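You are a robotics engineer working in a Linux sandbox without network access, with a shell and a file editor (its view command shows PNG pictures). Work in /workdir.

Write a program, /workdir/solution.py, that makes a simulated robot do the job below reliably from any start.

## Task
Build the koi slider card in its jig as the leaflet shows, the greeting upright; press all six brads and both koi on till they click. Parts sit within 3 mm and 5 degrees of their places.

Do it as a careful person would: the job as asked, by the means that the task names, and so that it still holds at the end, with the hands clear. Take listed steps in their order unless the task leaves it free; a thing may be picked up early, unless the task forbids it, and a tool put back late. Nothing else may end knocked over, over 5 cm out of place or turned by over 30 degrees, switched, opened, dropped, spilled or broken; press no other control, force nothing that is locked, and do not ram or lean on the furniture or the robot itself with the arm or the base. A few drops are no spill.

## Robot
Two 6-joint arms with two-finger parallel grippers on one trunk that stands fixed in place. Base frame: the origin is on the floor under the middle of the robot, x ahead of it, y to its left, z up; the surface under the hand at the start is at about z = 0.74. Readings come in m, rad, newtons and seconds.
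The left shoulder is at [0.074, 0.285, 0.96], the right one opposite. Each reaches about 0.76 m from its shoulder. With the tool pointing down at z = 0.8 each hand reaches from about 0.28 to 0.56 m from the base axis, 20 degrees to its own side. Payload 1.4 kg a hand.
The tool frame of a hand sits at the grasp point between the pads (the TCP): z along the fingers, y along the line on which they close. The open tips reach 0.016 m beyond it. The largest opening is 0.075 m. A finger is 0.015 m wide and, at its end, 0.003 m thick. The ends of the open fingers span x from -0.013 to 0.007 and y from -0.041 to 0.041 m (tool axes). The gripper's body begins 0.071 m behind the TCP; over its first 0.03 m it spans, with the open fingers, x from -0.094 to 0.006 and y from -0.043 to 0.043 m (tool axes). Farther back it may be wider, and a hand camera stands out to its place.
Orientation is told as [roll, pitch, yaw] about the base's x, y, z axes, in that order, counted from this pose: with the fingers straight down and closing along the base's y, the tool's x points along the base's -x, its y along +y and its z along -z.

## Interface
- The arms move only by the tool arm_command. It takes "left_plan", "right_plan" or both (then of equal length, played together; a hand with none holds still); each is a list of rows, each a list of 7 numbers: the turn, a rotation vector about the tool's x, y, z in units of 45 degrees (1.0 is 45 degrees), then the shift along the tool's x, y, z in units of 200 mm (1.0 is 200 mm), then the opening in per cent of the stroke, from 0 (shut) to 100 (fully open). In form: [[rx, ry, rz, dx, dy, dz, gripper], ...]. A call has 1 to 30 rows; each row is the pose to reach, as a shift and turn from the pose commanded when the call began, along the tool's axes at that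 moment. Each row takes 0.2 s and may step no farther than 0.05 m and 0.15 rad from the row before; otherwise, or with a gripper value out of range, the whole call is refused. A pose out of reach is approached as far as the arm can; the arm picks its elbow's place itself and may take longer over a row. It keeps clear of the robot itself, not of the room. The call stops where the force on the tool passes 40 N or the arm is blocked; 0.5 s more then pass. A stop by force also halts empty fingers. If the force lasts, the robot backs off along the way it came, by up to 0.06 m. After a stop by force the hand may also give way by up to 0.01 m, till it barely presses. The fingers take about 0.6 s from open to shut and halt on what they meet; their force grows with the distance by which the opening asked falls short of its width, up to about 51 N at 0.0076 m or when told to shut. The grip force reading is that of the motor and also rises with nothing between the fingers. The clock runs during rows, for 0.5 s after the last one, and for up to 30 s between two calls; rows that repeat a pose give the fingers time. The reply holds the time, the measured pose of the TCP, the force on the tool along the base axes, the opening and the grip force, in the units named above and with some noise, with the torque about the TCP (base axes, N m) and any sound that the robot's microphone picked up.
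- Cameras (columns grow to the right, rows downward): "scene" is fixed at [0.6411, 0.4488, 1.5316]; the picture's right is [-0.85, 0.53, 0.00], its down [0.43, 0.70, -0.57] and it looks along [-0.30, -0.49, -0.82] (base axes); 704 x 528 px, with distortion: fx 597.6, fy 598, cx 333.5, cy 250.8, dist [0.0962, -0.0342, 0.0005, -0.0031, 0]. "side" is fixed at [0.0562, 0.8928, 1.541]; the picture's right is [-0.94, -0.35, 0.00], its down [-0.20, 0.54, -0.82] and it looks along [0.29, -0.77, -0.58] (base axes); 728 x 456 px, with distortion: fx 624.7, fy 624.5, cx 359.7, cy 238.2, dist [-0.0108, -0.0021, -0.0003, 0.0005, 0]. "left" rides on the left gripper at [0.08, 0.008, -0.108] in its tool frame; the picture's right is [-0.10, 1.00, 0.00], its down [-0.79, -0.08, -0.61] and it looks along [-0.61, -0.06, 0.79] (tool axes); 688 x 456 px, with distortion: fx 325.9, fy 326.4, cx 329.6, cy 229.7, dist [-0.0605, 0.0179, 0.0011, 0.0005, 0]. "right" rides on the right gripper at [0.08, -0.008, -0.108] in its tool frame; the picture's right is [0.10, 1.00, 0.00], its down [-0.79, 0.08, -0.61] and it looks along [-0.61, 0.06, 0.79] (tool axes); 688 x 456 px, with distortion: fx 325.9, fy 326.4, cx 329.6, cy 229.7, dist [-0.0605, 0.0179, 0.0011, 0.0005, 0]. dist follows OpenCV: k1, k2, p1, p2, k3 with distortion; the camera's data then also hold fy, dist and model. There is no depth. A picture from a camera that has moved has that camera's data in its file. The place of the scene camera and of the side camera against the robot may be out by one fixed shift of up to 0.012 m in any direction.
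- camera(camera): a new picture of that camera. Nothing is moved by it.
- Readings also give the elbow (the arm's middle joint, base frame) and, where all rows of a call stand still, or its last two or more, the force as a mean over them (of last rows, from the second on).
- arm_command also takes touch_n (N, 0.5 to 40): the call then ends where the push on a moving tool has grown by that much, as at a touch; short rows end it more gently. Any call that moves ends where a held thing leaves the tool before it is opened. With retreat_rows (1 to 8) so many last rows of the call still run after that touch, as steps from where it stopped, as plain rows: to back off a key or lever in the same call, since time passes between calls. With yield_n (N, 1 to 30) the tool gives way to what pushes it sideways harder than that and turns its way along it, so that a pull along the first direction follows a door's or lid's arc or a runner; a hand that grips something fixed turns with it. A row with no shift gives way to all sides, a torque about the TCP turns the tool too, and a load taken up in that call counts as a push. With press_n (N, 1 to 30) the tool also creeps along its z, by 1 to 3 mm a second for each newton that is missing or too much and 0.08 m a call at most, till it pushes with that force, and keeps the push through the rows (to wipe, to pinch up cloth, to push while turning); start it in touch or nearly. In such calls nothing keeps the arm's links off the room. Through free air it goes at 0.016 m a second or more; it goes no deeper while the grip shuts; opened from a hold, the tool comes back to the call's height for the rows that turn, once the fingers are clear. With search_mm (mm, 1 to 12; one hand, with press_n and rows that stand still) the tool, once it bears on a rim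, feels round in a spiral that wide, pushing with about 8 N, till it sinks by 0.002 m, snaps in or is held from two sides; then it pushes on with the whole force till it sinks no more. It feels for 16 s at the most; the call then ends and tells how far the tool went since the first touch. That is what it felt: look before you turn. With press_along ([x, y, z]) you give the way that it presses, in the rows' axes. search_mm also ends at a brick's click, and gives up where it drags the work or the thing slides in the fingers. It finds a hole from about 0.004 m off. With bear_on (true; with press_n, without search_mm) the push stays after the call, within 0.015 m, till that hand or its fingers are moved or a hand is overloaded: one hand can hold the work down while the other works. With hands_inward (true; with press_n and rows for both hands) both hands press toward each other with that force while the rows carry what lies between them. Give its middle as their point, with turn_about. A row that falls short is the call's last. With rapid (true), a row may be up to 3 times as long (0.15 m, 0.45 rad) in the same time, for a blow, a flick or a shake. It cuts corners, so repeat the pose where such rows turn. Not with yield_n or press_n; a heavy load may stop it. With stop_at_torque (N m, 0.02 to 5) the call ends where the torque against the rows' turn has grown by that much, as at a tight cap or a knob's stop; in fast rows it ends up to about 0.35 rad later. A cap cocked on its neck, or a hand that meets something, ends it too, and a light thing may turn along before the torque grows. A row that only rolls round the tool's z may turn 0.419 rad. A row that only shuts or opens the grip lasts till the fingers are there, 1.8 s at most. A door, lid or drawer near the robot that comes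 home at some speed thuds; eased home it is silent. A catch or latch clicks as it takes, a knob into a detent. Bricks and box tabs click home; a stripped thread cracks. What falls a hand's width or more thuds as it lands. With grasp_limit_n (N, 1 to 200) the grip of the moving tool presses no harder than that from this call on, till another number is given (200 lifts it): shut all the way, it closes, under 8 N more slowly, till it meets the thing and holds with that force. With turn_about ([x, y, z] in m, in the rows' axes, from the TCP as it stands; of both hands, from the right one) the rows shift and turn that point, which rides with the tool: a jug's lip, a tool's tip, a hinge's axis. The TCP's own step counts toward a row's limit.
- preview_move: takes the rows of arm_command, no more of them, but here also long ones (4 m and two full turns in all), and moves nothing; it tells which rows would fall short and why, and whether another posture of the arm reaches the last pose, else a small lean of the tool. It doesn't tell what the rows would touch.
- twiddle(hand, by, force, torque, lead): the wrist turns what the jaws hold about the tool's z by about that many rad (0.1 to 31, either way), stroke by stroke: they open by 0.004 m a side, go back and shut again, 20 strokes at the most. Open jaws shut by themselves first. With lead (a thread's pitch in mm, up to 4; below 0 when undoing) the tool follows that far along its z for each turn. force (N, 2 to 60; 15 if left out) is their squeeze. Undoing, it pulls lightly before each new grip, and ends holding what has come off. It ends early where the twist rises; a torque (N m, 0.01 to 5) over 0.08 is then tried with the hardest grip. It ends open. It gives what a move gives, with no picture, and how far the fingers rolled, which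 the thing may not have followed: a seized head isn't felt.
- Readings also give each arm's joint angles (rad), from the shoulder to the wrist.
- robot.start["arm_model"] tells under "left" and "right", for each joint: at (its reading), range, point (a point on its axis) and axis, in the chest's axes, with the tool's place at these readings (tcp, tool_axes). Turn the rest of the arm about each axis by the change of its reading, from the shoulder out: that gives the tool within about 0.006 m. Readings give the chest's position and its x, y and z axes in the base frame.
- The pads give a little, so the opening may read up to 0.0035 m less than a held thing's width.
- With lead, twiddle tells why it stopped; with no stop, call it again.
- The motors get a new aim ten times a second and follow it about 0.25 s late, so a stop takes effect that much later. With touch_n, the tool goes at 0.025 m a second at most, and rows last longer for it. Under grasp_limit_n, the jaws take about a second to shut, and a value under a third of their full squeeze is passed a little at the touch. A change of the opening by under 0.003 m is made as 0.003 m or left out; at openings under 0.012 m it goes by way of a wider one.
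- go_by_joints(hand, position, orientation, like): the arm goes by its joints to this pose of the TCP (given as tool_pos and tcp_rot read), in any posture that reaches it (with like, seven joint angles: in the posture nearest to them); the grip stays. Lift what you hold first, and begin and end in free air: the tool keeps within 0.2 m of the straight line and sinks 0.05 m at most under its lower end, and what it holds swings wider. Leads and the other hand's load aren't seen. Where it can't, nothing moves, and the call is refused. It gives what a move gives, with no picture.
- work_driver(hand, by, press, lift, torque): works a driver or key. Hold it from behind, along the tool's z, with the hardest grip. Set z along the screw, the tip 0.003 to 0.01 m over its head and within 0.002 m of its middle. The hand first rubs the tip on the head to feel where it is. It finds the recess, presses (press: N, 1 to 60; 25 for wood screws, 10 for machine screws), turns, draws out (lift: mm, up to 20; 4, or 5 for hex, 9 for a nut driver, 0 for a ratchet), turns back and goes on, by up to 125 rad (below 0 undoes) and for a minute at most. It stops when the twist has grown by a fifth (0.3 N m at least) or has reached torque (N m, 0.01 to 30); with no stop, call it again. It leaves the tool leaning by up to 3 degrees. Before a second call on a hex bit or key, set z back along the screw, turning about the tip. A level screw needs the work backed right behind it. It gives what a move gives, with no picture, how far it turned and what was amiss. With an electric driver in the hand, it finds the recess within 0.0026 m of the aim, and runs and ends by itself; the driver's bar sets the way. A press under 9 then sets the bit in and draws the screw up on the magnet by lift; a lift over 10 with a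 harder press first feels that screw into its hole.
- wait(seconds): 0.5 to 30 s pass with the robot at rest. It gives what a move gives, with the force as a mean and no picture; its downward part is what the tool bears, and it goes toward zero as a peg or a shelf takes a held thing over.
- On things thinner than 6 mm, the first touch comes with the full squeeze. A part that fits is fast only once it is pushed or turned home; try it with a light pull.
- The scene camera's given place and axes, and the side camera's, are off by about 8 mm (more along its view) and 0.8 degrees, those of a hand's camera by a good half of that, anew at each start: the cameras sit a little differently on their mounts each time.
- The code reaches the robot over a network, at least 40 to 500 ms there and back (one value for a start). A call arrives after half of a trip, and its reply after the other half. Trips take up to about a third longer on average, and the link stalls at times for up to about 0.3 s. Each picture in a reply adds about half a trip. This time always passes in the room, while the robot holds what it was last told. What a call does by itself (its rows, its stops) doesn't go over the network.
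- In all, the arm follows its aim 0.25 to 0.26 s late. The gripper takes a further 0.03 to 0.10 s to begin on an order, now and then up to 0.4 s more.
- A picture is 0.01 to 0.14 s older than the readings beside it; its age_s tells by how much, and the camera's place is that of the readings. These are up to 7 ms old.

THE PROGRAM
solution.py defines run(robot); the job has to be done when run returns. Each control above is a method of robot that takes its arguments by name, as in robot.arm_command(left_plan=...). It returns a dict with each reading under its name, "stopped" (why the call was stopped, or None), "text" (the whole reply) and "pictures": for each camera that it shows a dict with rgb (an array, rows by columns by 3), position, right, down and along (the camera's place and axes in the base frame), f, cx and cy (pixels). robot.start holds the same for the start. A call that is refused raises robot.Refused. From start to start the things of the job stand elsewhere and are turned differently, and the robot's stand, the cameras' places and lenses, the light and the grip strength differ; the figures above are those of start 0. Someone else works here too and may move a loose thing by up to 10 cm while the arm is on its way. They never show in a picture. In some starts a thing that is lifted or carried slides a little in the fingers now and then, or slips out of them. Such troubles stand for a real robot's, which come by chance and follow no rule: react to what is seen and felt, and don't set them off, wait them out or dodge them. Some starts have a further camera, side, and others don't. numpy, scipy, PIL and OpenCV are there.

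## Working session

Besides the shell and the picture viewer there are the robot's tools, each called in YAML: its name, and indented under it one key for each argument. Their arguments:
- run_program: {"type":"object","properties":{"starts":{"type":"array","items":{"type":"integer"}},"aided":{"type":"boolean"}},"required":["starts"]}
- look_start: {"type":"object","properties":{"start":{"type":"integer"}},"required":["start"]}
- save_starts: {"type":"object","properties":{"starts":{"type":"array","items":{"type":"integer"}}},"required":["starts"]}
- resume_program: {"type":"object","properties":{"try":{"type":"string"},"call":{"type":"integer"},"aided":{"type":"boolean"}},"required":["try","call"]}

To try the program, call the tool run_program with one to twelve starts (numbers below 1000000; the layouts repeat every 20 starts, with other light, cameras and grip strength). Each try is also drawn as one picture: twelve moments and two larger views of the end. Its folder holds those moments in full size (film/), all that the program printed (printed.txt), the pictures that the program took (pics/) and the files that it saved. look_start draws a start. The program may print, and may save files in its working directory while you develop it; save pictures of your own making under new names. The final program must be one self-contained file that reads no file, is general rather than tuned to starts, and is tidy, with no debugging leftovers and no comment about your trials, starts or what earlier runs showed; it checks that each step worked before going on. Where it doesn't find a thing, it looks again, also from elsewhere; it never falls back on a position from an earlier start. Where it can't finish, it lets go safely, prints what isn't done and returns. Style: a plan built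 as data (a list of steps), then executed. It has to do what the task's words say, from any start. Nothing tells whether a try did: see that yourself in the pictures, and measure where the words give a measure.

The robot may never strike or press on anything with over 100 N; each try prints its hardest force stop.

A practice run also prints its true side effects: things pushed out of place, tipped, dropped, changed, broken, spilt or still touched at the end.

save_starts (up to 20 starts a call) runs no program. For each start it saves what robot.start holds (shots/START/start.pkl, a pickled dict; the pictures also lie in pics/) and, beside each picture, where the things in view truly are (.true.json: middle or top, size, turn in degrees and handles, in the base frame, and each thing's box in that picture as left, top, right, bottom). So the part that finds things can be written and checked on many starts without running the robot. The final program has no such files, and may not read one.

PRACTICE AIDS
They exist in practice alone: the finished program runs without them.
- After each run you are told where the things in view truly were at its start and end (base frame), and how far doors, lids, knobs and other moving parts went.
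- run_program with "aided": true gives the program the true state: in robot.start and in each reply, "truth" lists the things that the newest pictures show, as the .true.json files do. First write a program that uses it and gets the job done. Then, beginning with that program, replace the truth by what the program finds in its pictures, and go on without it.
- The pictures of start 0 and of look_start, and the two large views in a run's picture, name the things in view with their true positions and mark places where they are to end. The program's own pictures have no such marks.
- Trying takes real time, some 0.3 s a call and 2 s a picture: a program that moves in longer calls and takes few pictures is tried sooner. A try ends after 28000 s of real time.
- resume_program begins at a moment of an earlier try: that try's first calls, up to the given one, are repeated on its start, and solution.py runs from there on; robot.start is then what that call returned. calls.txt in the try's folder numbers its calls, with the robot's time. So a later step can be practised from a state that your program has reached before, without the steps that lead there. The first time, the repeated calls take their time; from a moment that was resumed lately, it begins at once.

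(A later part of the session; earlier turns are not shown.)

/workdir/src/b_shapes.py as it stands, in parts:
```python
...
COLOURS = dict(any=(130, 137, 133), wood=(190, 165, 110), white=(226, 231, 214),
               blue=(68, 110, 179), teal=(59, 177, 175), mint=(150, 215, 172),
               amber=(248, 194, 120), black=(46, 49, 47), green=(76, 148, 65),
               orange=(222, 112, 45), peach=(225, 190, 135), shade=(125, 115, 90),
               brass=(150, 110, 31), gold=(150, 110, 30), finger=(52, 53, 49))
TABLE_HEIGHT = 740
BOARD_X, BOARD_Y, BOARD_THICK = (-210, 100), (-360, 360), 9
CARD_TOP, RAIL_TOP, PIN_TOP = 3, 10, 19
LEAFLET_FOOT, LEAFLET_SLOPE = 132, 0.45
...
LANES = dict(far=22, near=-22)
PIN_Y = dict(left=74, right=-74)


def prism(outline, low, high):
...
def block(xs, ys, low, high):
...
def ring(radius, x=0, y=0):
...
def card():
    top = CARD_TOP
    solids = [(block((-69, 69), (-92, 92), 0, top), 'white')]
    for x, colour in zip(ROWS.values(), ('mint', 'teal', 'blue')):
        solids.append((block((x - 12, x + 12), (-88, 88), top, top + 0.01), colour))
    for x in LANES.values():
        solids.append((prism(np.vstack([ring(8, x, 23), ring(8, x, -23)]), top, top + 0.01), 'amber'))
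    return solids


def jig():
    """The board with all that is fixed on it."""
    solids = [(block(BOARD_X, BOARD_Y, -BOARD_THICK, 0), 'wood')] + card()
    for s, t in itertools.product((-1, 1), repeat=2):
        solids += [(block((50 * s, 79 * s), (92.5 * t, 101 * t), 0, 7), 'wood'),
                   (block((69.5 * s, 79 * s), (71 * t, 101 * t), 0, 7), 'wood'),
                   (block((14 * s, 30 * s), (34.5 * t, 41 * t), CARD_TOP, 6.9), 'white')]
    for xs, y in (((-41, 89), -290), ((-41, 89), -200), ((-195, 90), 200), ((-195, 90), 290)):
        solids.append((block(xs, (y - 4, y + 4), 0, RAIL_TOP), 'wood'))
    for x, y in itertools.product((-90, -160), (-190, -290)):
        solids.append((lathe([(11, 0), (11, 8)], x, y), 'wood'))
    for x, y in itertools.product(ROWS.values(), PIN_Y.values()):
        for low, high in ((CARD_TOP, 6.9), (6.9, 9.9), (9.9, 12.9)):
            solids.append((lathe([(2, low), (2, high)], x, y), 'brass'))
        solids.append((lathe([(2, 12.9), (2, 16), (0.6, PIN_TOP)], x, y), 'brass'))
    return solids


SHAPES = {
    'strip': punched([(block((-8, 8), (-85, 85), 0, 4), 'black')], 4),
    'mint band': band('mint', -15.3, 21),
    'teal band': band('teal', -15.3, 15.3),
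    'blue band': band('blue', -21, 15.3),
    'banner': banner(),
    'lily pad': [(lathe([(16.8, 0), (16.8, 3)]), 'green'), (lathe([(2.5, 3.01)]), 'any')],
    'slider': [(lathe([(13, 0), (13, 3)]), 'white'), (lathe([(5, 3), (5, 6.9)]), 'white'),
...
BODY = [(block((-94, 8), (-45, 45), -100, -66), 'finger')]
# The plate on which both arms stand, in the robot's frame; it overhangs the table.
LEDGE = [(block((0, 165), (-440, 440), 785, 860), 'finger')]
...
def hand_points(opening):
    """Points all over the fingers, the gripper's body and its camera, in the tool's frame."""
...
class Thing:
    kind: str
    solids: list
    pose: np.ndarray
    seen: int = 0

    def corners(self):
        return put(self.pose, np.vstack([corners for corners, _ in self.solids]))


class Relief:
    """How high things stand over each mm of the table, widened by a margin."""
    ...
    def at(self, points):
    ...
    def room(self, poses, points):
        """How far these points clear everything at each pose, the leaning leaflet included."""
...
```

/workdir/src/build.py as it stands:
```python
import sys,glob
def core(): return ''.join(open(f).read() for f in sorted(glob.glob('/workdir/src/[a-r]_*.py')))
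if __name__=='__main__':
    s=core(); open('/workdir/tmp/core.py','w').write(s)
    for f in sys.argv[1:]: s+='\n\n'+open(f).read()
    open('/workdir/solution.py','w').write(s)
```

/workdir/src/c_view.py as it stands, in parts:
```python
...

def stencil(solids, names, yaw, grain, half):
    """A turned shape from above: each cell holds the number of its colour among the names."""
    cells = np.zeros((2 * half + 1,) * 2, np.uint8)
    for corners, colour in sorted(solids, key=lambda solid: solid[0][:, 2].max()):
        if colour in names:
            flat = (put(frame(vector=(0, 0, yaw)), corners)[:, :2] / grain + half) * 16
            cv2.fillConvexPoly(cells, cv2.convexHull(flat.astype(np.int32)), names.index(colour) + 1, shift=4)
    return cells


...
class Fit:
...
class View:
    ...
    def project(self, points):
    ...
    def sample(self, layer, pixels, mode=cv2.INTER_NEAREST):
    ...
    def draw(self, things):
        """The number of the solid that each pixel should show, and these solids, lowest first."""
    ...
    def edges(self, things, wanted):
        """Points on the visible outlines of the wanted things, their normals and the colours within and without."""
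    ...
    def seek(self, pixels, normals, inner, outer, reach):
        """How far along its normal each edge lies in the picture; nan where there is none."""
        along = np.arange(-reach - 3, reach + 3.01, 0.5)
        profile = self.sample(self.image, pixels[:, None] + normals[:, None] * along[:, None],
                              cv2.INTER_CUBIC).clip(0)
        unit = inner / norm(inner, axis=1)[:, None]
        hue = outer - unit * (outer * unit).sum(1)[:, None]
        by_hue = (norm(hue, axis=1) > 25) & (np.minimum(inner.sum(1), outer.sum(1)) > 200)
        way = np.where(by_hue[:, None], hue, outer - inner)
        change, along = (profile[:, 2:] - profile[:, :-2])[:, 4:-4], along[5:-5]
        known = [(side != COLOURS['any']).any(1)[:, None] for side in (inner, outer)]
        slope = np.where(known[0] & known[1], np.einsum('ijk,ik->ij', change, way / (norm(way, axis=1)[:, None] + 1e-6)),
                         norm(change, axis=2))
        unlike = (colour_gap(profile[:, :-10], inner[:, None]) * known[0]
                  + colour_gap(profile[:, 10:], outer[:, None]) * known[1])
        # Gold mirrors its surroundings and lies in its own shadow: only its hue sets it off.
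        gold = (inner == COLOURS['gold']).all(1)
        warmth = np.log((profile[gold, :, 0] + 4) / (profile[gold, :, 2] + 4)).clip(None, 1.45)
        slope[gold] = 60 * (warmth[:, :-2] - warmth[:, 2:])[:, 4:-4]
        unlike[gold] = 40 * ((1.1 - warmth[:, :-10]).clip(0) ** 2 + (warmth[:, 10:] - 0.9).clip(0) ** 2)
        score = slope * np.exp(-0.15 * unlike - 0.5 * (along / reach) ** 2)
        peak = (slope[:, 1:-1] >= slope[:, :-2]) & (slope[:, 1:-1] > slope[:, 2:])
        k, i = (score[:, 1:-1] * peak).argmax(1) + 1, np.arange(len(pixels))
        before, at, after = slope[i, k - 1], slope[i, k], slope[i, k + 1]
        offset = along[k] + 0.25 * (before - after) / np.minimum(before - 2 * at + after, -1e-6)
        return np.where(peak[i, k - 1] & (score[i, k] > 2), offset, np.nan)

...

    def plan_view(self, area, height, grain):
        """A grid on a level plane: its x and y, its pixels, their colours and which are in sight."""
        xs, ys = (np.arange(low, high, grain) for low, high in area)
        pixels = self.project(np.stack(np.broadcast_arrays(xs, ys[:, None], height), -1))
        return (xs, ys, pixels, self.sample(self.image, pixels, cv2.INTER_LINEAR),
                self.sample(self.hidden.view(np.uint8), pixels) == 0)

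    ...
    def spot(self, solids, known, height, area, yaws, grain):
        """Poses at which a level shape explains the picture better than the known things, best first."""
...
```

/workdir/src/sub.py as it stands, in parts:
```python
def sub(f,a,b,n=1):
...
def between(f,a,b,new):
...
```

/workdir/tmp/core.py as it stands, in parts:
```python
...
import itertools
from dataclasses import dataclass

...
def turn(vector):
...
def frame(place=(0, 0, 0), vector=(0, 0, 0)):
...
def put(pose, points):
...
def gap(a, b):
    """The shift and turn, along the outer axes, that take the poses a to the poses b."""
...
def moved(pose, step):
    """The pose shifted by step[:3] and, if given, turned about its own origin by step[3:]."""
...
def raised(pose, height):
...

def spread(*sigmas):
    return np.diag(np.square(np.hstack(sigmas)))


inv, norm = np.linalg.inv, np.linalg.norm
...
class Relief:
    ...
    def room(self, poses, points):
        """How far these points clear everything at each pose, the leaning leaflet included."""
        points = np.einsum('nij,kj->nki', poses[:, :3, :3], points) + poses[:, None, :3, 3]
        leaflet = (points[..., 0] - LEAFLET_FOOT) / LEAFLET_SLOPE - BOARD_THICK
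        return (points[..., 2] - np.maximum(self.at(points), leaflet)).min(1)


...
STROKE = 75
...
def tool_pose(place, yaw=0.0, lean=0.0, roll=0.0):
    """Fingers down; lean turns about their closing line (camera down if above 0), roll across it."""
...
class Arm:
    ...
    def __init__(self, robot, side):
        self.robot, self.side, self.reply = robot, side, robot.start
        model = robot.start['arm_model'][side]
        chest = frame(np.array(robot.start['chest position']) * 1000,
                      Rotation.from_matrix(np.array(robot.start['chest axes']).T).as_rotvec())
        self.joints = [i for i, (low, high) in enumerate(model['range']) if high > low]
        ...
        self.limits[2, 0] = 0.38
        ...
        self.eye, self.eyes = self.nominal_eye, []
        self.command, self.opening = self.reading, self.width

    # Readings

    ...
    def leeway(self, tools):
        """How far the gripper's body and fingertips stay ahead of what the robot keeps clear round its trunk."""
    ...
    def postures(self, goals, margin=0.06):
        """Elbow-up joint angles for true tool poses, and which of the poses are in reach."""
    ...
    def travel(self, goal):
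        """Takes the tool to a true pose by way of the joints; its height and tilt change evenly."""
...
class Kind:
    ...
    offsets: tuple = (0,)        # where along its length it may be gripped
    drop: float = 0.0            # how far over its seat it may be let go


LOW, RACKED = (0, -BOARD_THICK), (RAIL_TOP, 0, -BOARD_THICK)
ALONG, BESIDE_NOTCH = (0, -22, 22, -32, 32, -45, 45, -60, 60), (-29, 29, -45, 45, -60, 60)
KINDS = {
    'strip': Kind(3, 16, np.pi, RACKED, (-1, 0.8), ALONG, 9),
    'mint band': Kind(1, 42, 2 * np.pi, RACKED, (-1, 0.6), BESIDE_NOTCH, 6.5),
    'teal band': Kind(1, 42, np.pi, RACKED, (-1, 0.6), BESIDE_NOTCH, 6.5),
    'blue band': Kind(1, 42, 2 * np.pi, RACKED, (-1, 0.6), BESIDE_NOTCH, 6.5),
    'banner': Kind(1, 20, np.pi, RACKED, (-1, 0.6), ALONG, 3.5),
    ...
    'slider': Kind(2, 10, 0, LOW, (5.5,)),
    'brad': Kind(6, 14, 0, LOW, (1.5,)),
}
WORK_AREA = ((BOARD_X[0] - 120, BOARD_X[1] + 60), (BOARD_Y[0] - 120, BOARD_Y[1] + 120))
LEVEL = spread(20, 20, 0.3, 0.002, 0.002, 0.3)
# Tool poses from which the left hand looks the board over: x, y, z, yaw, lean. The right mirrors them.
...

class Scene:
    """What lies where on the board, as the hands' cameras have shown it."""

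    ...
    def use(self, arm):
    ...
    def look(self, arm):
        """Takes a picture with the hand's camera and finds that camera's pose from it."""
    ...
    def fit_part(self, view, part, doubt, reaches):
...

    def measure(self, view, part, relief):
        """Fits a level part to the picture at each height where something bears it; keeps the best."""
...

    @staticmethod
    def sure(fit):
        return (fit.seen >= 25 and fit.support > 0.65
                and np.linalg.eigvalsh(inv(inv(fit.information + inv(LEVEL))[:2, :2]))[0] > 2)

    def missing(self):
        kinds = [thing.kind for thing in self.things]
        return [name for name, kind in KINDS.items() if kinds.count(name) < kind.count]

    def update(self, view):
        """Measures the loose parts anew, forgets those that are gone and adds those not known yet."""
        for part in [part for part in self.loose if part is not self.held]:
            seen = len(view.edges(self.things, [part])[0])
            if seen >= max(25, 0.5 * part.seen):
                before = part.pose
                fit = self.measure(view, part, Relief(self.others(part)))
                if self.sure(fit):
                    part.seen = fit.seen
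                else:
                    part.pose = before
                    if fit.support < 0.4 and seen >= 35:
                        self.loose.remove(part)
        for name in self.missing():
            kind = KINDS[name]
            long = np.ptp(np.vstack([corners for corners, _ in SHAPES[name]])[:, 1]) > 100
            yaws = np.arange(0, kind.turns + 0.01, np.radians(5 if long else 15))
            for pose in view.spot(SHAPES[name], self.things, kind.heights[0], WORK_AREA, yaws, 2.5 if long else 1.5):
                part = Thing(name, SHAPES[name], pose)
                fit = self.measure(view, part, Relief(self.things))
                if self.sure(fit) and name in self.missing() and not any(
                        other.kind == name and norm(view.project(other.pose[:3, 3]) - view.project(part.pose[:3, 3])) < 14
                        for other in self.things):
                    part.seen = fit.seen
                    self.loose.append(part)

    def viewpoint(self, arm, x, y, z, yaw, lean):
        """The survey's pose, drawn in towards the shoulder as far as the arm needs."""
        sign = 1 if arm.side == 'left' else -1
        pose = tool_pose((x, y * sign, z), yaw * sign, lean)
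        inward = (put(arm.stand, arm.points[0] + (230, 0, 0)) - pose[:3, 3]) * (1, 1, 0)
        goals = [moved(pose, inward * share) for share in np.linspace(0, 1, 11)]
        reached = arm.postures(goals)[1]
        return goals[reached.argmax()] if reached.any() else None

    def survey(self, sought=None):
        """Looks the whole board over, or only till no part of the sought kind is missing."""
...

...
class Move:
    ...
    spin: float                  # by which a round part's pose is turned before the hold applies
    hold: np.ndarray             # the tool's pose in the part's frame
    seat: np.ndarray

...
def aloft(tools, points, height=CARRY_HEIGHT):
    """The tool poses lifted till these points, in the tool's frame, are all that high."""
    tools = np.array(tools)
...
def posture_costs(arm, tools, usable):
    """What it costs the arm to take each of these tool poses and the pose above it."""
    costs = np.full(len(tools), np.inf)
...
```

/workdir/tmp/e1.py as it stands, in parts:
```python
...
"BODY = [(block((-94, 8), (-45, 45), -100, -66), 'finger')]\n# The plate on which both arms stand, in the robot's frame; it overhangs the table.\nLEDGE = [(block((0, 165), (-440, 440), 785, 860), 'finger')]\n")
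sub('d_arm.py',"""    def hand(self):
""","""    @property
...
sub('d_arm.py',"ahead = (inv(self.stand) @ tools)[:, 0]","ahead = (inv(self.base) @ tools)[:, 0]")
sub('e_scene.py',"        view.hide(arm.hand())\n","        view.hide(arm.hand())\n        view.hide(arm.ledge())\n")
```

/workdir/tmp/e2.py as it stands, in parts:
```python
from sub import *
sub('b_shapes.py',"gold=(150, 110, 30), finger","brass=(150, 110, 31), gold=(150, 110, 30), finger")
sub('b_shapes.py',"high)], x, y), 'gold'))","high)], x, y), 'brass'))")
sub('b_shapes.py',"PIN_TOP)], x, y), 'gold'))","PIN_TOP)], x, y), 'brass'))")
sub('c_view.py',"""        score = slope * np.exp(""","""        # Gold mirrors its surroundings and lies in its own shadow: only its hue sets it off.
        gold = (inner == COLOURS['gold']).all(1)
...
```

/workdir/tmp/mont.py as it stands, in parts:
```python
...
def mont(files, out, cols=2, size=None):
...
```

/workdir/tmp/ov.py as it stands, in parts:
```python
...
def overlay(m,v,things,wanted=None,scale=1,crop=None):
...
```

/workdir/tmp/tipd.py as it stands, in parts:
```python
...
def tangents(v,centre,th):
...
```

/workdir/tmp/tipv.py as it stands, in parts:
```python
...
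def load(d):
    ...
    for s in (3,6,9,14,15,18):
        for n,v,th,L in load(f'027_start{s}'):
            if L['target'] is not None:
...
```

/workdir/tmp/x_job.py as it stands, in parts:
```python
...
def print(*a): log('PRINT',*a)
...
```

```bash
cd /workdir/src; cp -r /workdir/src /workdir/tmp/src_bak1; cat > ../tmp/e3.py <<'E'
from sub import *
sub('a_geo.py',"from dataclasses import dataclass","from dataclasses import dataclass, field")
sub('a_geo.py',"""def spread(""","""def tilt(pose):
    return np.arccos(np.clip(pose[2, 2], -1, 1))


def spread(""")
sub('b_shapes.py',"    seen: int = 0\n","    seen: int = 0                                    # how many edge points its last measure rested on\n    outlines: list = field(default_factory=list)     # of a brad, since it was last moved\n")
sub('b_shapes.py',"PIN_Y = dict(left=74, right=-74)\n","PIN_Y = dict(left=74, right=-74)\nRACKS = (((-41, 89), -245), ((-195, 90), 245))\n")
sub('b_shapes.py',"""    for xs, y in (((-41, 89), -290), ((-41, 89), -200), ((-195, 90), 200), ((-195, 90), 290)):
        solids.append(block""".replace("append(block","append((block")+"""(xs, (y - 4, y + 4), 0, RAIL_TOP), 'wood'))
""","""    for (xs, y), side in itertools.product(RACKS, (-45, 45)):
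        solids.append((block(xs, (y + side - 4, y + side + 4), 0, RAIL_TOP), 'wood'))
""")
sub('c_view.py',"""def stencil(""","""def warmth(colours):
    \"\"\"Gold mirrors its surroundings and lies in its own shadow: only this ratio sets it off.\"\"\"
    return np.log((colours[..., 0] + 4) / (colours[..., 2] + 4))


def stencil(""")
between('c_view.py',"        # Gold mirrors its","        score = slope *","""        gold = (inner == COLOURS['gold']).all(1)
        warm = warmth(profile[gold]).clip(None, 1.45)
        slope[gold] = 60 * (warm[:, :-2] - warm[:, 2:])[:, 4:-4]
        unlike[gold] = 40 * ((1.1 - warm[:, :-10]).clip(0) ** 2 + (warm[:, 10:] - 0.9).clip(0) ** 2)
""")
sub('c_view.py',"""    def plan_view(""","""    def tangents(self, point):
        \"\"\"Planes that touch the brad near this point: their normals, offsets and weights; or None.\"\"\"
        local, grid = put(inv(self.pose), point), np.arange(-14, 14.1, 0.2)
        grain = max(local[2], self.NEAR) / self.focal[0]
        pixels = self.pixels(local) + np.stack(np.meshgrid(grid, grid), -1) / grain
        gold = warmth(self.sample(self.image, pixels, cv2.INTER_CUBIC).clip(0)) > 1
        labels = cv2.connectedComponents(np.uint8(gold))[1]
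        blob = gold & (labels == np.bincount(labels[gold], minlength=1).argmax())
        unclear = self.sample(self.hidden.view(np.uint8), pixels) > 0
        unclear[[0, -1]] = unclear[:, [0, -1]] = True
        if not 90 < blob.sum() * 0.2 ** 2 < 300 or unclear[cv2.dilate(np.uint8(blob), np.ones((7, 7))) > 0].any():
            return None
        ways = ring(1)
        rays = (pixels[blob][(pixels[blob] @ ways.T).argmax(0)] - self.centre) / self.focal
        normals = np.c_[ways, -(rays * ways).sum(1)] @ self.pose[:3, :3].T
        normals /= norm(normals, axis=1)[:, None]
        doubt = (0.7 * grain) ** 2 * np.eye(24) + 0.5 ** 2 * normals @ normals.T + grain ** 2
        return normals, normals @ self.pose[:3, 3], inv(np.linalg.cholesky(doubt))

    def plan_view(""")

# ---- scene
sub('e_scene.py',"'brad': Kind(6, 14, 0, LOW, (1.5,)),","'brad': Kind(6, 14, 0, LOW, (1.5, 3.5, 5)),")
sub('e_scene.py',"WORK_AREA = ((BOARD_X[0] - 120, BOARD_X[1] + 60), (BOARD_Y[0] - 120, BOARD_Y[1] + 120))\n",
"""WORK_AREA = ((BOARD_X[0] - 120, LEAFLET_FOOT + 10), (BOARD_Y[0] - 120, BOARD_Y[1] + 120))
BRAD_MIDDLE = (0, 0, 4.5)
# A brad stands, lies on its head, lies on its side or leans on an edge; each with how unlikely that is.
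BRAD_RESTS = [(np.eye(3), 0), (turn((np.pi, 0, 0)), 3)] + [
    (turn((0, 0, yaw)) @ turn((slant, 0, 0)), odds)
    for slant, odds in ((np.pi / 2, 4), (0.7, 8)) for yaw in np.radians(np.arange(0, 360, 10))]
""")
between('e_scene.py',"    def measure(self","    @staticmethod","""    @staticmethod
    def footing(part, relief):
        \"\"\"The heights at which the part may lie, and its footprint in its own frame.\"\"\"
        footprint = np.linspace(0, 0.8, 25)[:, None, None] * put(inv(part.pose), part.corners())
        return {*KINDS[part.kind].heights, round(float(relief.at(put(part.pose, footprint)).max()))}, footprint

    def measure(self, view, part, relief):
        \"\"\"Fits a level part to the picture at each height where something bears it; keeps the best.\"\"\"
        start, best = part.pose, Fit(part.pose, np.zeros((6, 6)), 0, 0.0)
        heights, footprint = self.footing(part, relief)
        ray, foot = put(start, (0, 0, 3)) - view.pose[:3, 3], part.corners()[:, 2].min()
        for height in sorted(heights, key=lambda height: abs(height - foot)):
            part.pose = moved(start, ray * (height - foot) / ray[2])
            fit = self.fit_part(view, part, LEVEL, (12, 6, 3, 3))
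            under = relief.at(put(part.pose, footprint))
            borne = np.abs(under - height).min() < 2.5 and under.max() < height + 2.5
            if not borne:
                fit.support *= 0.7
            if fit.support * fit.seen / (fit.seen + 5) >= best.support * best.seen / (best.seen + 5) * 1.05:
                best = fit
            if borne and fit.support > 0.9:
                break
        part.pose = best.pose
        return best

    def lay_brad(self, view, brad, relief):
        \"\"\"Finds how a brad lies from its outline in this view and in earlier ones; False if it has none here.\"\"\"
        outline = view.tangents(put(brad.pose, BRAD_MIDDLE))
        if outline is None:
            return False
        turns, odds = map(np.array, zip(*BRAD_RESTS))
        corners = turns @ brad.solids[0][0].T
        for outlines in (brad.outlines[-7:] + [outline], [outline]):
            slope = np.vstack([weights @ normals for normals, _, weights in outlines])
            offsets = np.vstack([weights @ (offsets - (normals @ corners).max(2)).T for normals, offsets, weights in outlines])
            found = []
            for height in self.footing(brad, relief)[0]:
                z = height - corners[:, 2].min(1)
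                rest = offsets - slope[:, 2:] * z
                xy = np.linalg.lstsq(slope[:, :2], rest, rcond=None)[0]
                under = relief.at((xy.T + (turns @ BRAD_MIDDLE)[:, :2])[:, None] + ring(4)) - height
                borne = (np.abs(under).min(1) < 2.5) & (under.max(1) < 2.5)
                misfit = ((slope[:, :2] @ xy - rest) ** 2).sum(0) / len(outlines) + odds + 20 * ~borne
                k = misfit.argmin()
                found.append((misfit[k], k, (*xy[:, k], z[k])))
            misfit, k, place = min(found)
            if misfit < 45:
                brad.pose, brad.outlines = frame(place), outlines
                brad.pose[:3, :3] = turns[k]
                return True
        return False

""")
between('e_scene.py',"    def update(self","    def viewpoint","""    def update(self, view):
        \"\"\"Measures the loose parts anew, forgets those that are gone and adds those not known yet.\"\"\"
        for part in [part for part in self.loose if part is not self.held]:
            seen, before = len(view.edges(self.things, [part])[0]), part.pose
            if seen < max(25, 0.5 * part.seen):
                continue
            relief = Relief(self.others(part))
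            if part.kind == 'brad' and self.lay_brad(view, part, relief):
                continue
            fit = self.measure(view, part, relief)
            if self.sure(fit) and len(part.outlines) < 2:
                part.seen = fit.seen
            else:
                part.pose = before
                if fit.support < 0.4 and seen >= 35:
                    self.loose.remove(part)
        for name in self.missing():
            self.discover(view, name)

    def discover(self, view, name):
        kind = KINDS[name]
        grain, step = (2.5, 5) if kind.long else (1.5, 15)
        yaws = np.arange(-kind.turns / 2, kind.turns / 2 + 0.01, np.radians(step))
        for pose in view.spot(SHAPES[name], self.things, kind.heights[0], WORK_AREA, yaws, grain):
            part, relief = Thing(name, SHAPES[name], pose), Relief(self.things)
            fit = self.measure(view, part, relief)
            found = name == 'brad' and self.lay_brad(view, part, relief) or self.sure(fit)
            middle = view.project(part.corners().mean(0))
            known = any(norm(view.project(other.corners().mean(0)) - middle) < 14
                        for other in self.things if other.kind == name)
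            if found and not known and name in self.missing() and part.pose[0, 3] < LEAFLET_FOOT:
                part.seen = fit.seen
                self.loose.append(part)

""")
sub('e_scene.py',"""    drop: float = 0.0            # how far over its seat it may be let go
""","""    drop: float = 0.0            # how far over its seat it may be let go

    @property
    def long(self):
        return len(self.offsets) > 1
""")
sub('e_scene.py',"""    def survey(self""","""    def views_of(self, point):
        \"\"\"Yields pictures of a point from up to three sides.\"\"\"
        yaws = np.radians(np.arange(-180, 180, 30))
        relief, points = Relief(self.things + [self.arms[0].ledge()], 5), hand_points(STROKE)
        choices = []
        for arm, lean in itertools.product(self.arms, (0, -0.5, 0.5)):
            tools = aloft([tool_pose(point, yaw, lean) for yaw in yaws], points, 60)
            tools[:, :2, 3] -= tools[:, :2, 2] * ((tools[:, 2, 3] - point[2]) / -tools[:, 2, 2])[:, None]
            costs = posture_costs(arm, tools, relief.room(tools, np.vstack([points, SIGHT])) > 3)
            choices += [(cost + 2 * (arm is not self.working), yaw, arm, tool)
                        for cost, yaw, tool in zip(costs, yaws, tools) if cost < np.inf]
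        for _ in range(3):
            if choices:
                _, yaw, arm, tool = min(choices, key=lambda choice: choice[0])
                choices = [choice for choice in choices if choice[2] is arm and choice[3] is not tool]
                choices = [(cost + 2 * max(np.cos(other - yaw), 0), other, arm, tool) for cost, other, _, tool in choices]
                self.use(arm)
                self.rise(arm, 60)
                arm.opening = STROKE
                arm.travel(tool)
                view = self.look(arm)
                if view:
                    yield view

    def look_around(self, point):
        for view in self.views_of(point):
            self.update(view)

    def survey(self""")
sub('b_shapes.py',"# The plate on which","# Points on the camera's line of sight to the fingertips.\nSIGHT = np.linspace((80, 0, -108), (24, 0, -24), 20)\n# The plate on which")
E
PYTHONPATH=. python3 ../tmp/e3.py
cat > f_plan.py <<'E'

# ---------------------------------------------------------------- choosing a move

CARRY_HEIGHT = 42
GAP_TO_PICK, GAP_TO_LEAVE, GREATEST_DROP = 8, 5, 4
SPINS = np.array([frame(vector=(0, 0, spin)) for spin in np.radians(np.arange(0, 360, 15))])
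# Tilts in degrees at which a brad is let go to right it, and the cost of the work that is then left.
RIGHTING = {0: 0, 15: 0.1, 28: 0.4, 90: 4, 100: 4.3, 108: 4.8}


@dataclass
class Move:
    arm: Arm
    part: Thing
    hold: np.ndarray             # the tool's pose in the part's frame
    seat: np.ndarray             # the part's pose at the end
    cost: float
    final: bool = False          # else the part is only set down, to be gripped anew


def tilt_cost(lean, roll):
    return 0.4 * abs(lean) + 1.5 * np.maximum(lean, 0) ** 2 + 2.6 * abs(roll)


def level_holds(name):
    """Yields the holds for a level part and their costs, tilt by tilt of the tool, the most upright first."""
    kind = KINDS[name]
    sides = np.radians(np.arange(0, 360, 15)) if name == 'lily pad' else (np.pi / 2, -np.pi / 2)
    tilts = itertools.product(np.radians(np.arange(-40, 51, 10)), np.radians(np.arange(-18, 19, 6)))
    for lean, roll in sorted(tilts, key=lambda angles: tilt_cost(*angles)):
        found = []
        for side, offset, (rank, tip) in itertools.product(sides, kind.offsets, enumerate(kind.tips)):
            pose = tool_pose((0, 0, 0), side, lean, roll)
            ends = put(pose, [[(x, s * kind.width / 2, 16) for x in (-3.7, 5.4)] for s in (-1, 1)])
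            corner = ends[:, ends[0, :, 2].argmin()]
            middle = (ends.mean((0, 1)) + corner.mean(0) * abs(lean)) / (1 + abs(lean))
            pose = moved(pose, (-middle[0], offset - middle[1], tip - corner[:, 2].max()))
            end = put(inv(pose), (0, 87 * np.sign(pose[1, 0]), 3))
            end_unseen = kind.long and 80 - end[0] < 0.1 * (108 + end[2])
            found.append((pose, abs(offset) / 100 + rank + end_unseen))
        yield tilt_cost(lean, roll), *map(np.array, zip(*found))


def turning_holds():
    """Holds on a brad's middle, across its axis, from all round the closing line."""
    holds = np.array([tool_pose(BRAD_MIDDLE, np.pi / 2, lean) @ frame((-1, 0, -12.5))
                      for lean in np.radians(np.arange(0, 360, 5))])
    return [(0, holds, np.zeros(len(holds)))]


def alike(name, poses):
    """These poses and, of a slider or a brad, all turns of them about its axis."""
    poses = np.reshape(poses, (-1, 1, 4, 4))
    return (poses @ SPINS if name in ('slider', 'brad') else poses).reshape(-1, 4, 4)


def aloft(tools, points, height=CARRY_HEIGHT):
    """The tool poses lifted till these points, in the tool's frame, are all that high."""
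    tools = np.array(tools)
    tools[..., 2, 3] = height - (tools[..., 2, :3] @ points.T).min(-1)
    return tools


def posture_costs(arm, tools, usable):
    """What it costs the arm to take each of these tool poses and the pose above it."""
    costs = np.full(len(tools), np.inf)
    usable = usable & (tools[:, 2, 2] < -0.5) & (abs(tools[:, 2, 1]) < 0.33) & (arm.leeway(tools) > -35)
    if usable.any():
        tools = np.vstack([tools[usable], aloft(tools[usable], hand_points(STROKE))])
        angles, reached = arm.postures(tools)
        cramped = np.clip((10 - arm.leeway(tools)) / 25, 0, None)
        slack = np.minimum(angles - arm.limits[:, 0], arm.limits[:, 1] - angles).min(1)
        stretch = np.clip((0.9 - angles[:, 2]) / 0.4, 0, None) ** 2
        cost = np.clip(0.25 - slack, 0, 1) + stretch + cramped + 0.05 * np.abs(angles[:, 5])
        for failed in arm.failures:
            cost += 0.6 * (norm(gap(tools, failed) * (1, 1, 1, 50, 50, 50), axis=1) < 15)
        cost[~reached] = np.inf
        costs[usable] = cost.reshape(2, -1).max(0)
    return costs


def hand_cost(tools):
    return tilt_cost(np.arctan2(-tools[:, 2, 0], -tools[:, 2, 2]), np.arcsin(tools[:, 2, 1])) / 2


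def release_costs(arm, tools, relief, width, greatest_drop):
    """What it costs to let go at these tool poses, or as far above them as the fingers need."""
    points = np.vstack([hand_points(width + more) for more in (0, GAP_TO_LEAVE)])
    drop, upright = np.full(len(tools), np.inf), tools[:, 2, 2] < -0.5
    drop[upright] = np.clip(0.5 - relief.room(tools[upright], points), 0, None)
    tools, usable = tools.copy(), drop <= greatest_drop
    tools[usable, 2, 3] += drop[usable]
    return posture_costs(arm, tools, usable) + drop / 10 + hand_cost(tools)


def grip_costs(arm, tools, reliefs, width, usable):
    """What it costs to grip at these tool poses; it costs more where it is tight or out of sight."""
    points = np.vstack([hand_points(width + more) for more in (0, GAP_TO_PICK)])
    usable, (close, wide) = usable & (tools[:, 2, 2] < -0.5), reliefs
    usable[usable] = close.room(tools[usable], points) > 0.4
    costs = posture_costs(arm, tools, usable)
    usable = costs < np.inf
    costs[usable] += 1.0 * (wide.room(tools[usable], points) < 0.4) + 1.5 * (wide.room(tools[usable], SIGHT) < 0)
    return 0.6 * costs + hand_cost(tools)


def choose_move(scene, starts, seats, holds, greatest_drop, seat_costs=0.0, least=np.inf):
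    """The cheapest way for one arm to take a part from one of its poses in starts to one of the seats."""
    width, ledge, best = KINDS[next(iter(starts)).kind].width, scene.arms[0].ledge(), None
    around = {part: [Relief(scene.others(part) + [ledge], margin) for margin in (1, 4)] for part in starts}
    at_seat = Relief([thing for thing in scene.things if thing not in starts or len(starts) > 1] + [ledge], 1)
    for floor, ways, way_costs in holds:
        if floor > least:
            break
        releases = seats[:, None] @ ways
        for arm in scene.arms:
            placing = release_costs(arm, releases.reshape(-1, 4, 4), at_seat, width, greatest_drop)
            placing = (placing.reshape(len(seats), -1).T + seat_costs).T
            rest = placing.min(0) + way_costs + 0.1 * (arm is not scene.working)
            for part, poses in starts.items() if rest.min() < least else ():
                grips = poses[:, None] @ ways
                costs = grip_costs(arm, grips.reshape(-1, 4, 4), around[part], width, np.tile(rest < least, len(poses)))
                costs = costs.reshape(len(poses), -1) + rest
                i, j = np.unravel_index(costs.argmin(), costs.shape)
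                hold = inv(part.pose) @ grips[i, j]
                seat = releases[placing[:, j].argmin(), j] @ inv(hold)
                cost = costs[i, j] + norm(gap(part.pose, seat)[:2]) / 2000
                if cost < least:
                    best, least = Move(arm, part, hold, seat, cost), cost
    return best


def carry(scene, parts, seats, greatest_drop, least=np.inf):
    name = parts[0].kind
    return choose_move(scene, {part: alike(name, part.pose) for part in parts}, alike(name, seats),
                       level_holds(name), greatest_drop, least=least)


def free_places(scene, part):
    """Level poses at which the part can be set down: in the racks, or where the arms reach the board best."""
    kind, others = KINDS[part.kind], scene.others(part)
    corners = np.vstack([corners for corners, _ in part.solids])
    footprint = (np.linspace(0, 1, 25)[:, None, None] * corners).reshape(-1, 3)
    relief = Relief(others, 12 if kind.long else 25)
    places = [frame((x, y, 0)) for x in range(-175, 71, 35) for y in range(-315, 316, 35)]
    places = [place for place in places if relief.at(put(place, footprint)).max() <= 0]
    chosen = []
    for side in (-1, 1):
        handy = put(scene.arms[0].base, (350, 110 * side, TABLE_HEIGHT))
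        places.sort(key=lambda place: norm(place[:3, 3] - handy))
        chosen, places = chosen + places[:2], places[2:]
    if kind.long:
        relief = Relief(others, 8)
        racked = [frame((x, y, RAIL_TOP)) for (near, far), y in RACKS
                  for x in np.arange(near + kind.width / 2 + 3, far - kind.width / 2, 30)]
        chosen += [place for place in racked if relief.at(put(place, footprint)).max() <= RAIL_TOP + 0.5]
    return chosen


def righting_move(scene, brad):
    """Turns a tipped brad towards upright; if no grip allows that, takes it as it lies to where one will."""
    places = free_places(scene, brad)
    ends = [(frame(place[:3, 3], (0, 0, yaw)) @ frame(vector=(np.radians(slant * sign), 0, 0)), cost)
            for place in places[::2] for yaw in np.radians(np.arange(0, 360, 30)) for sign in (-1, 1)
            for slant, cost in RIGHTING.items() if np.radians(slant + 20) < tilt(brad.pose)]
    seats, costs = map(np.array, zip(*ends))
    seats[:, 2, 3] = -(seats[:, 2, :3] @ brad.solids[0][0].T).min(1)
    move = choose_move(scene, {brad: alike('brad', brad.pose)}, seats, turning_holds(), GREATEST_DROP, costs)
    if move:
        return move
    rise = put(brad.pose, BRAD_MIDDLE)[2] - brad.corners()[:, 2].min() - BRAD_MIDDLE[2]
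    standing = frame(put(brad.pose, BRAD_MIDDLE) - BRAD_MIDDLE)
    return choose_move(scene, {brad: alike('brad', standing)}, alike('brad', [raised(place, rise) for place in places]),
                       level_holds('brad'), GREATEST_DROP)


def next_move(scene, parts, seat):
    """The move to the seat or, where that is awkward or can't be made, the one that prepares it."""
    name = parts[0].kind
    level = [part for part in parts if name != 'brad' or tilt(part.pose) < 0.2]
    direct = level and carry(scene, level, [seat], KINDS[name].drop)
    if direct:
        direct.final = True
        if direct.cost < 1.5:
            return direct
    stops = [Thing(name, SHAPES[name], place) for place in free_places(scene, parts[0])] if level else []
    while stops:
        onward = carry(scene, stops, [seat], KINDS[name].drop, direct.cost - 0.9 if direct else np.inf)
        if not onward:
            break
        first = carry(scene, level, [onward.part.pose], GREATEST_DROP)
        if first:
            return first
        stops.remove(onward.part)
    return direct or next(filter(None, (righting_move(scene, part) for part in parts if part not in level)), None)
E
python3 - <<'E'
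from sub import *
sub('d_arm.py',"self.command, self.opening = self.reading, self.width\n","self.command, self.opening = self.reading, self.width\n        self.sounds, self.failures = '', []\n")
E
python3 build.py; cd ../tmp; cat > survtest.py <<'E'
from tipv import *
from core import *
import time,sys,json,os
OUT={}
for s in eval(sys.argv[1]):
    V=list(load(f'027_start{s}')); S=object.__new__(Scene); S.jig=V[0][2][0]; S.loose=[]; S.built=[]; S.held=None; t=time.time()
    for n,v,th,L in V[1:]:
        if L['target'] is None: S.update(v)
    print(s,'%.0fs'%(time.time()-t),'missing',S.missing(),' '.join('(%.0f,%.0f,%.0f t%.0f y%.0f n%d)'%(*put(p.pose,(0,0,5.5)),np.degrees(tilt(p.pose)),np.degrees(np.arctan2(p.pose[1,2],p.pose[0,2])),len(p.outlines)) for p in S.loose if p.kind=='brad'))
    pickle.dump([(p.kind,p.pose) for p in S.loose],open(f'found_{s}.pkl','wb'))
E
python3 survtest.py '[3,6,9]' & python3 survtest.py '[14,15,18]'; wait
```

```text
3 22s missing [] (-190,71,6 t0 y0 n8) (113,109,-4 t0 y98 n1) (-208,43,6 t0 y0 n8) (-221,-105,-4 t0 y0 n5) (106,124,-4 t0 y0 n1) (-224,-32,-4 t0 y0 n3)
6 24s missing ['brad'] (72,122,6 t0 y0 n4) (-128,46,6 t0 y0 n8) (-223,282,-4 t0 y0 n5) (-143,-119,6 t0 y0 n8) (-228,-100,-3 t180 y-90 n1)
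9 24s missing ['banner'] (-158,30,6 t0 y0 n5) (-219,121,-0 t40 y-150 n4) (-221,47,-4 t0 y0 n3) (-57,-137,6 t0 y0 n7) (-207,-216,6 t0 y0 n5) (116,-134,-4 t0 y-75 n1)
14 25s missing [] (-126,122,6 t0 y0 n7) (-233,58,-3 t180 y-90 n4) (-208,-6,6 t0 y0 n2) (-107,-124,6 t0 y0 n7) (-140,-146,6 t0 y0 n6) (-208,-243,6 t0 y0 n3)
15 26s missing ['banner'] (-131,119,6 t0 y0 n8) (-137,41,6 t0 y0 n8) (-206,154,6 t0 y0 n4) (-161,-59,6 t0 y0 n5) (-204,-30,6 t0 y0 n3) (-227,10,-2 t90 y180 n2)
18 20s missing [] (-152,110,6 t0 y0 n5) (10,-116,6 t0 y0 n8) (-159,-15,6 t0 y0 n6) (-202,279,6 t0 y0 n2) (-209,104,6 t0 y0 n4) (-218,162,-0 t40 y180 n4)
```

```bash
cd /workdir/src; cat > ../tmp/e4.py <<'E'
from sub import *
between('c_view.py',"    def tangents(self","    def plan_view(","""    def brads(self, known):
        \"\"\"Yields each patch of gold that is the size of a brad and none of the known things: its place and outline.\"\"\"
        gold = cv2.morphologyEx(np.uint8(warmth(self.image) > 1), cv2.MORPH_OPEN, np.ones((3, 3)))
        numbers, drawn, _ = self.draw(known)
        explained = np.array([False] + [thing.kind in ('brad', 'koi') for _, _, thing in drawn])[numbers]
        _, _, sizes, middles = cv2.connectedComponentsWithStats(gold)
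        for middle in middles[1:][sizes[1:, 4] > 40]:
            ray = self.pose[:3, :3] @ (*(middle - self.centre) / self.focal, 1)
            depth = -self.pose[2, 3] / ray[2]
            if 50 < depth < 400 and not explained[int(middle[1]), int(middle[0])]:
                outline = self.tangents(middle, depth / self.focal[0])
                if outline:
                    yield self.pose[:3, 3] + depth * ray, outline

    def tangents(self, middle, grain):
        \"\"\"Planes that touch the patch of gold round this pixel: their normals, offsets and weights; or None.\"\"\"
        grid = np.arange(-14, 14.1, 0.2)
        pixels = middle + np.stack(np.meshgrid(grid, grid), -1) / grain
        gold = warmth(self.sample(self.image, pixels, cv2.INTER_CUBIC).clip(0)) > 1
        labels = cv2.connectedComponents(np.uint8(gold))[1]
        blob = gold & (labels == np.bincount(labels[45:-45, 45:-45].ravel(), gold[45:-45, 45:-45].ravel()).argmax())
        unclear = self.sample(self.hidden.view(np.uint8), pixels) > 0
        unclear[[0, -1]] = unclear[:, [0, -1]] = True
        if not 80 < blob.sum() * 0.2 ** 2 < 380 or unclear[cv2.dilate(np.uint8(blob), np.ones((7, 7))) > 0].any():
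            return None
        ways = ring(1)
        rays = (pixels[blob][(pixels[blob] @ ways.T).argmax(0)] - self.centre) / self.focal
        normals = np.c_[ways, -(rays * ways).sum(1)] @ self.pose[:3, :3].T
        normals /= norm(normals, axis=1)[:, None]
        doubt = (0.7 * grain) ** 2 * np.eye(24) + 0.5 ** 2 * normals @ normals.T + grain ** 2
        return normals, normals @ self.pose[:3, 3], inv(np.linalg.cholesky(doubt))

""")
between('e_scene.py',"    @staticmethod\n    def footing","    @staticmethod\n    def sure","""    def measure(self, view, part, relief):
        \"\"\"Fits a level part to the picture at each height where something bears it; keeps the best.\"\"\"
        start, best = part.pose, Fit(part.pose, np.zeros((6, 6)), 0, 0.0)
        footprint = np.linspace(0, 0.8, 25)[:, None, None] * put(inv(start), part.corners())
        ray = put(start, (0, 0, 3)) - view.pose[:3, 3]
        heights = {*KINDS[part.kind].heights, round(float(relief.at(put(start, footprint)).max()))}
        for height in sorted(heights, key=lambda height: abs(height - start[2, 3])):
            part.pose = moved(start, ray * (height - start[2, 3]) / ray[2])
            fit = self.fit_part(view, part, LEVEL, (12, 6, 3, 3))
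            under = relief.at(put(part.pose, footprint))
            borne = np.abs(under - height).min() < 2.5 and under.max() < height + 2.5
            if not borne:
                fit.support *= 0.7
            if fit.support * fit.seen / (fit.seen + 5) >= best.support * best.seen / (best.seen + 5) * 1.05:
                best = fit
            if borne and fit.support > 0.9:
                break
        part.pose = best.pose
        return best

""")
between('e_scene.py',"    def update(self","    def viewpoint","""    def update(self, view):
        \"\"\"Measures the loose parts anew, forgets those that are gone and adds those not known yet.\"\"\"
        sighted = self.update_brads(view)
        for part in [part for part in self.loose if part not in sighted + [self.held]]:
            seen, before = len(view.edges(self.things, [part])[0]), part.pose
            if seen >= max(25, 0.5 * part.seen):
                if part.kind == 'brad':
                    fit = self.fit_part(view, part, LEVEL, (6, 3))
                else:
                    fit = self.measure(view, part, Relief(self.others(part)))
                if part.kind != 'brad' and self.sure(fit):
                    part.seen = fit.seen
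                else:
                    part.pose = before
                    if fit.support < 0.4 and seen >= 35:
                        self.loose.remove(part)
        for name in self.missing():
            if name != 'brad':
                self.discover(view, name)

    def update_brads(self, view):
        \"\"\"Gives each outline of a brad to the known brad that it suits, or to a new one; returns these brads.\"\"\"
        brads = [part for part in self.loose if part.kind == 'brad' and part is not self.held]
        rest = [thing for thing in self.things if thing not in brads]
        relief, sighted = Relief(rest), []
        for place, outline in view.brads(rest):
            near = [brad for brad in brads if norm(brad.pose[:2, 3] - place[:2]) < 30 and brad not in sighted]
            heights = {*LOW, *relief.at(place + np.c_[ring(8), np.zeros(24)])}
            options = [(*lay_brad(brad.outlines[-7:] + [outline], heights, relief), brad) for brad in near]
            misfit, pose, brad = min(options, key=lambda option: option[0], default=(np.inf, None, None))
            if misfit > 45:
                (misfit, pose), brad = lay_brad([outline], heights, relief), Thing('brad', SHAPES['brad'], None)
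            inside = all(low < at < high for at, (low, high) in zip(pose[:2, 3], WORK_AREA))
            if misfit < 45 and inside:
                brad.pose = pose
                brad.outlines.append(outline)
                sighted.append(brad)
        for brad in sighted:
            if brad not in brads:
                self.loose = [part for part in self.loose if part in sighted or part not in brads
                              or norm(gap(part.pose, brad.pose)[:2]) > 11] + [brad]
        return sighted

    def discover(self, view, name):
        kind = KINDS[name]
        grain, step = (2.5, 5) if kind.long else (1.5, 15)
        yaws = np.arange(-kind.turns / 2, kind.turns / 2 + 0.01, np.radians(step))
        for pose in view.spot(SHAPES[name], self.things, kind.heights[0], WORK_AREA, yaws, grain):
            part = Thing(name, SHAPES[name], pose)
            fit = self.measure(view, part, Relief(self.things))
            if self.sure(fit) and name in self.missing() and not any(
                    other.kind == name and norm(view.project(other.pose[:3, 3]) - view.project(part.pose[:3, 3])) < 14
                    for other in self.things):
                part.seen = fit.seen
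                self.loose.append(part)

""")
sub('e_scene.py',"LEAFLET_FOOT + 10)","LEAFLET_FOOT)")
sub('e_scene.py',"class Scene:","""def lay_brad(outlines, heights, relief):
    \"\"\"The misfit and the pose of the resting brad that suits these outlines best.\"\"\"
    turns, odds = map(np.array, zip(*BRAD_RESTS))
    corners, found = turns @ SHAPES['brad'][0][0].T, []
    slope = np.vstack([weights @ normals for normals, _, weights in outlines])
    misses = np.vstack([weights @ (offsets - (normals @ corners).max(2)).T for normals, offsets, weights in outlines])
    for height in heights:
        z = height - corners[:, 2].min(1)
        rest = misses - slope[:, 2:] * z
        xy = np.linalg.lstsq(slope[:, :2], rest, rcond=None)[0]
        under = relief.at((xy.T + (turns @ BRAD_MIDDLE)[:, :2])[:, None] + ring(4)) - height
        borne = (np.abs(under).min(1) < 1.5) & (under.max(1) < 2.5)
        misfit = ((slope[:, :2] @ xy - rest) ** 2).sum(0) / len(outlines) + odds + 20 * ~borne
        k = misfit.argmin()
        found.append((misfit[k], frame((*xy[:, k], z[k]), Rotation.from_matrix(turns[k]).as_rotvec())))
    return min(found, key=lambda option: option[0])


class Scene:""")
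E
PYTHONPATH=. python3 ../tmp/e4.py; python3 build.py; cd ../tmp; python3 survtest.py '[3,6,9]' & python3 survtest.py '[14,15,18]'; wait
cat > ban.py <<'E'
from tipv import *
from core import *
from ov import overlay
ims=[]
for s in (15,9):
    V=list(load(f'027_start{s}')); S=object.__new__(Scene); S.jig=V[0][2][0]; S.built=[]; S.held=None
    for n,v,th,L in V[1:]:
        if L['target'] is not None: continue
        S.loose=[t for t in V[-1][2][1:] if t.kind!='banner']
        p=Thing('banner',SHAPES['banner'],frame((-160,245,10)))
        if len(v.edges(S.things+[p],[p])[0])<20: continue
        sp=v.spot(SHAPES['banner'],S.things,10,WORK_AREA,np.radians(np.arange(-90,91,5)),2.5)
        f=S.measure(v,p,Relief(S.things)); print(s,n,[x[:2,3].round().tolist() for x in sp[:3]],f.seen,round(f.support,2),S.sure(f),p.pose[:3,3].round(1))
        ims.append(cv2.resize(overlay(None,v,S.things+[p],[p]),None,fx=.6,fy=.6))
mont(ims[:6],'m1.png',3)
E
python3 ban.py
```

```text
3 20s missing ['brad'] (-208,43,6 t0 y0 n8) (-190,71,6 t0 y0 n8) (98,110,6 t0 y0 n5) (-221,-105,-4 t0 y0 n3) (-224,-32,-4 t0 y0 n3)
6 23s missing ['brad'] (-128,46,6 t0 y0 n9) (-223,282,-4 t0 y0 n5) (72,122,6 t0 y0 n3) (-143,-119,6 t0 y0 n8) (-228,-100,-3 t180 y-90 n1)
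9 23s missing ['banner'] (-158,30,6 t0 y0 n5) (-219,121,-0 t40 y-150 n4) (-221,47,-4 t0 y0 n3) (-57,-137,6 t0 y0 n7) (-207,-216,6 t0 y0 n5) (99,-135,6 t0 y0 n2)
14 22s missing [] (-126,122,6 t0 y0 n7) (-233,58,-3 t180 y-90 n4) (-208,-6,6 t0 y0 n2) (-107,-124,6 t0 y0 n7) (-140,-146,6 t0 y0 n6) (-208,-243,6 t0 y0 n3)
15 26s missing ['banner'] (-131,119,6 t0 y0 n8) (-137,41,6 t0 y0 n8) (-206,154,6 t0 y0 n4) (-161,-59,6 t0 y0 n5) (-227,10,-2 t90 y180 n2) (-204,-30,6 t0 y0 n3)
18 20s missing [] (-153,110,6 t0 y0 n5) (10,-116,6 t0 y0 n9) (-202,279,6 t0 y0 n2) (-209,104,6 t0 y0 n4) (-218,162,-0 t40 y-170 n4) (-159,-15,6 t0 y0 n6)
15 6 [] 70 0.51 False [-160.   244.4   10. ]
15 8 [] 21 0.57 False [-159.6  245.6   10. ]
15 10 [[-272.0, 298.0], [-272.0, 280.0], [-160.0, 245.0]] 72 0.6 False [-160.2  245.4   10. ]
15 12 [[-270.0, 325.0], [-272.0, 388.0], [-270.0, 340.0]] 60 0.6 False [-161.7  245.9   10. ]
15 14 [[-242.0, 202.0], [-242.0, 218.0], [-242.0, 188.0]] 32 0.53 False [-160.1  246.1   10. ]
15 16 [[-275.0, 180.0], [-260.0, 222.0], [-270.0, 198.0]] 54 0.65 False [-160.5  245.3   10. ]
15 22 [] 44 0.41 False [-160.6  245.1   10. ]
15 26 [] 42 0.69 True [-159.9  247.6   10. ]
9 6 [[118.0, -130.0]] 46 0.72 True [-160.9  244.3   10. ]
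9 8 [[-160.0, 245.0]] 106 0.51 False [-160.4  245.4   10. ]
9 10 [[-160.0, 245.0], [-160.0, 290.0], [-272.0, 300.0]] 66 0.38 False [-165.8  251.9   -0. ]
9 12 [[-242.0, 182.0], [-242.0, 228.0], [-160.0, 245.0]] 63 0.56 False [-158.9  245.5   10. ]
9 16 [[-282.0, 105.0], [-245.0, 140.0]] 40 0.68 False [-159.8  245.3   10. ]
9 22 [[-160.0, 248.0]] 80 0.68 True [-161.   244.9   10. ]
9 40 [[-160.0, 250.0], [-240.0, -65.0]] 14 0.4 False [-170.5  276.6   -0. ]
```

View /workdir/tmp/m1.png

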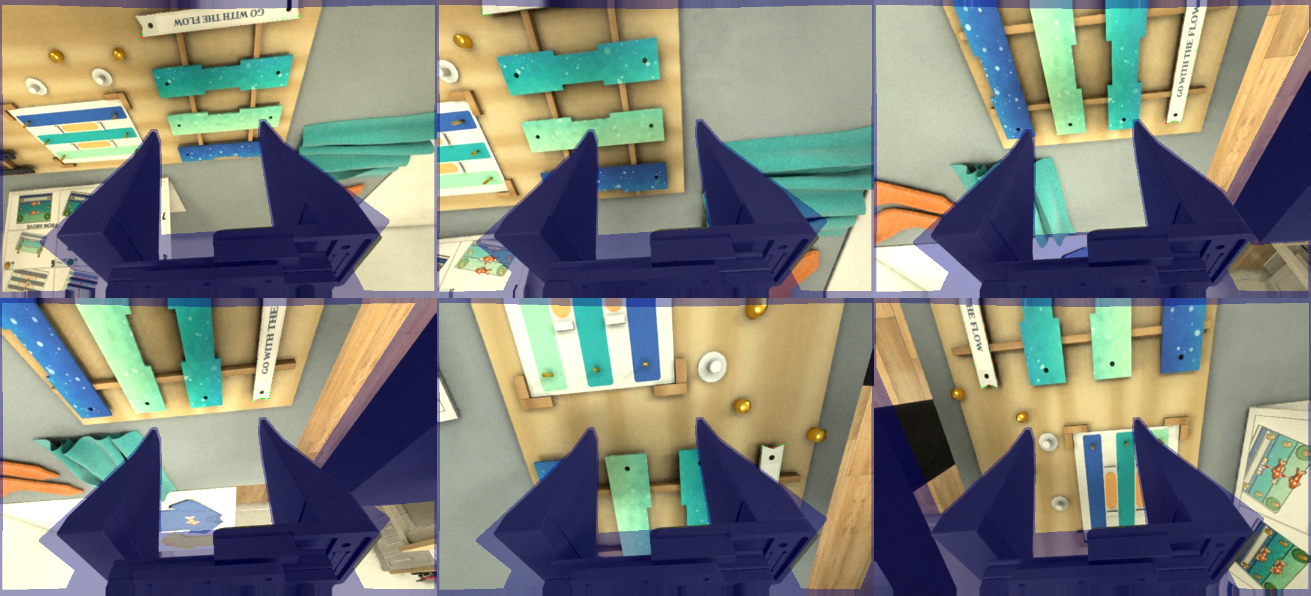

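```bash
cd /workdir/tmp; cat > ban2.py <<'E'
from tipv import *
from core import *
from ov import overlay
ims=[]
for s,ns in ((15,(6,10,12)),(9,(8,10,12))):
    V=list(load(f'027_start{s}'))
    for n,v,th,L in V[1:]:
        if n in ns:
            p=Thing('banner',SHAPES['banner'],frame((-160,245,10))); T=[t for t in V[-1][2] if t.kind!='banner']+[p]
            ims.append(overlay(None,v,T,[p],4,(np.array([-160,290,12.]),45)))
mont(ims,'m1.png',3)
E
python3 ban2.py
```

```text
(no output)
```

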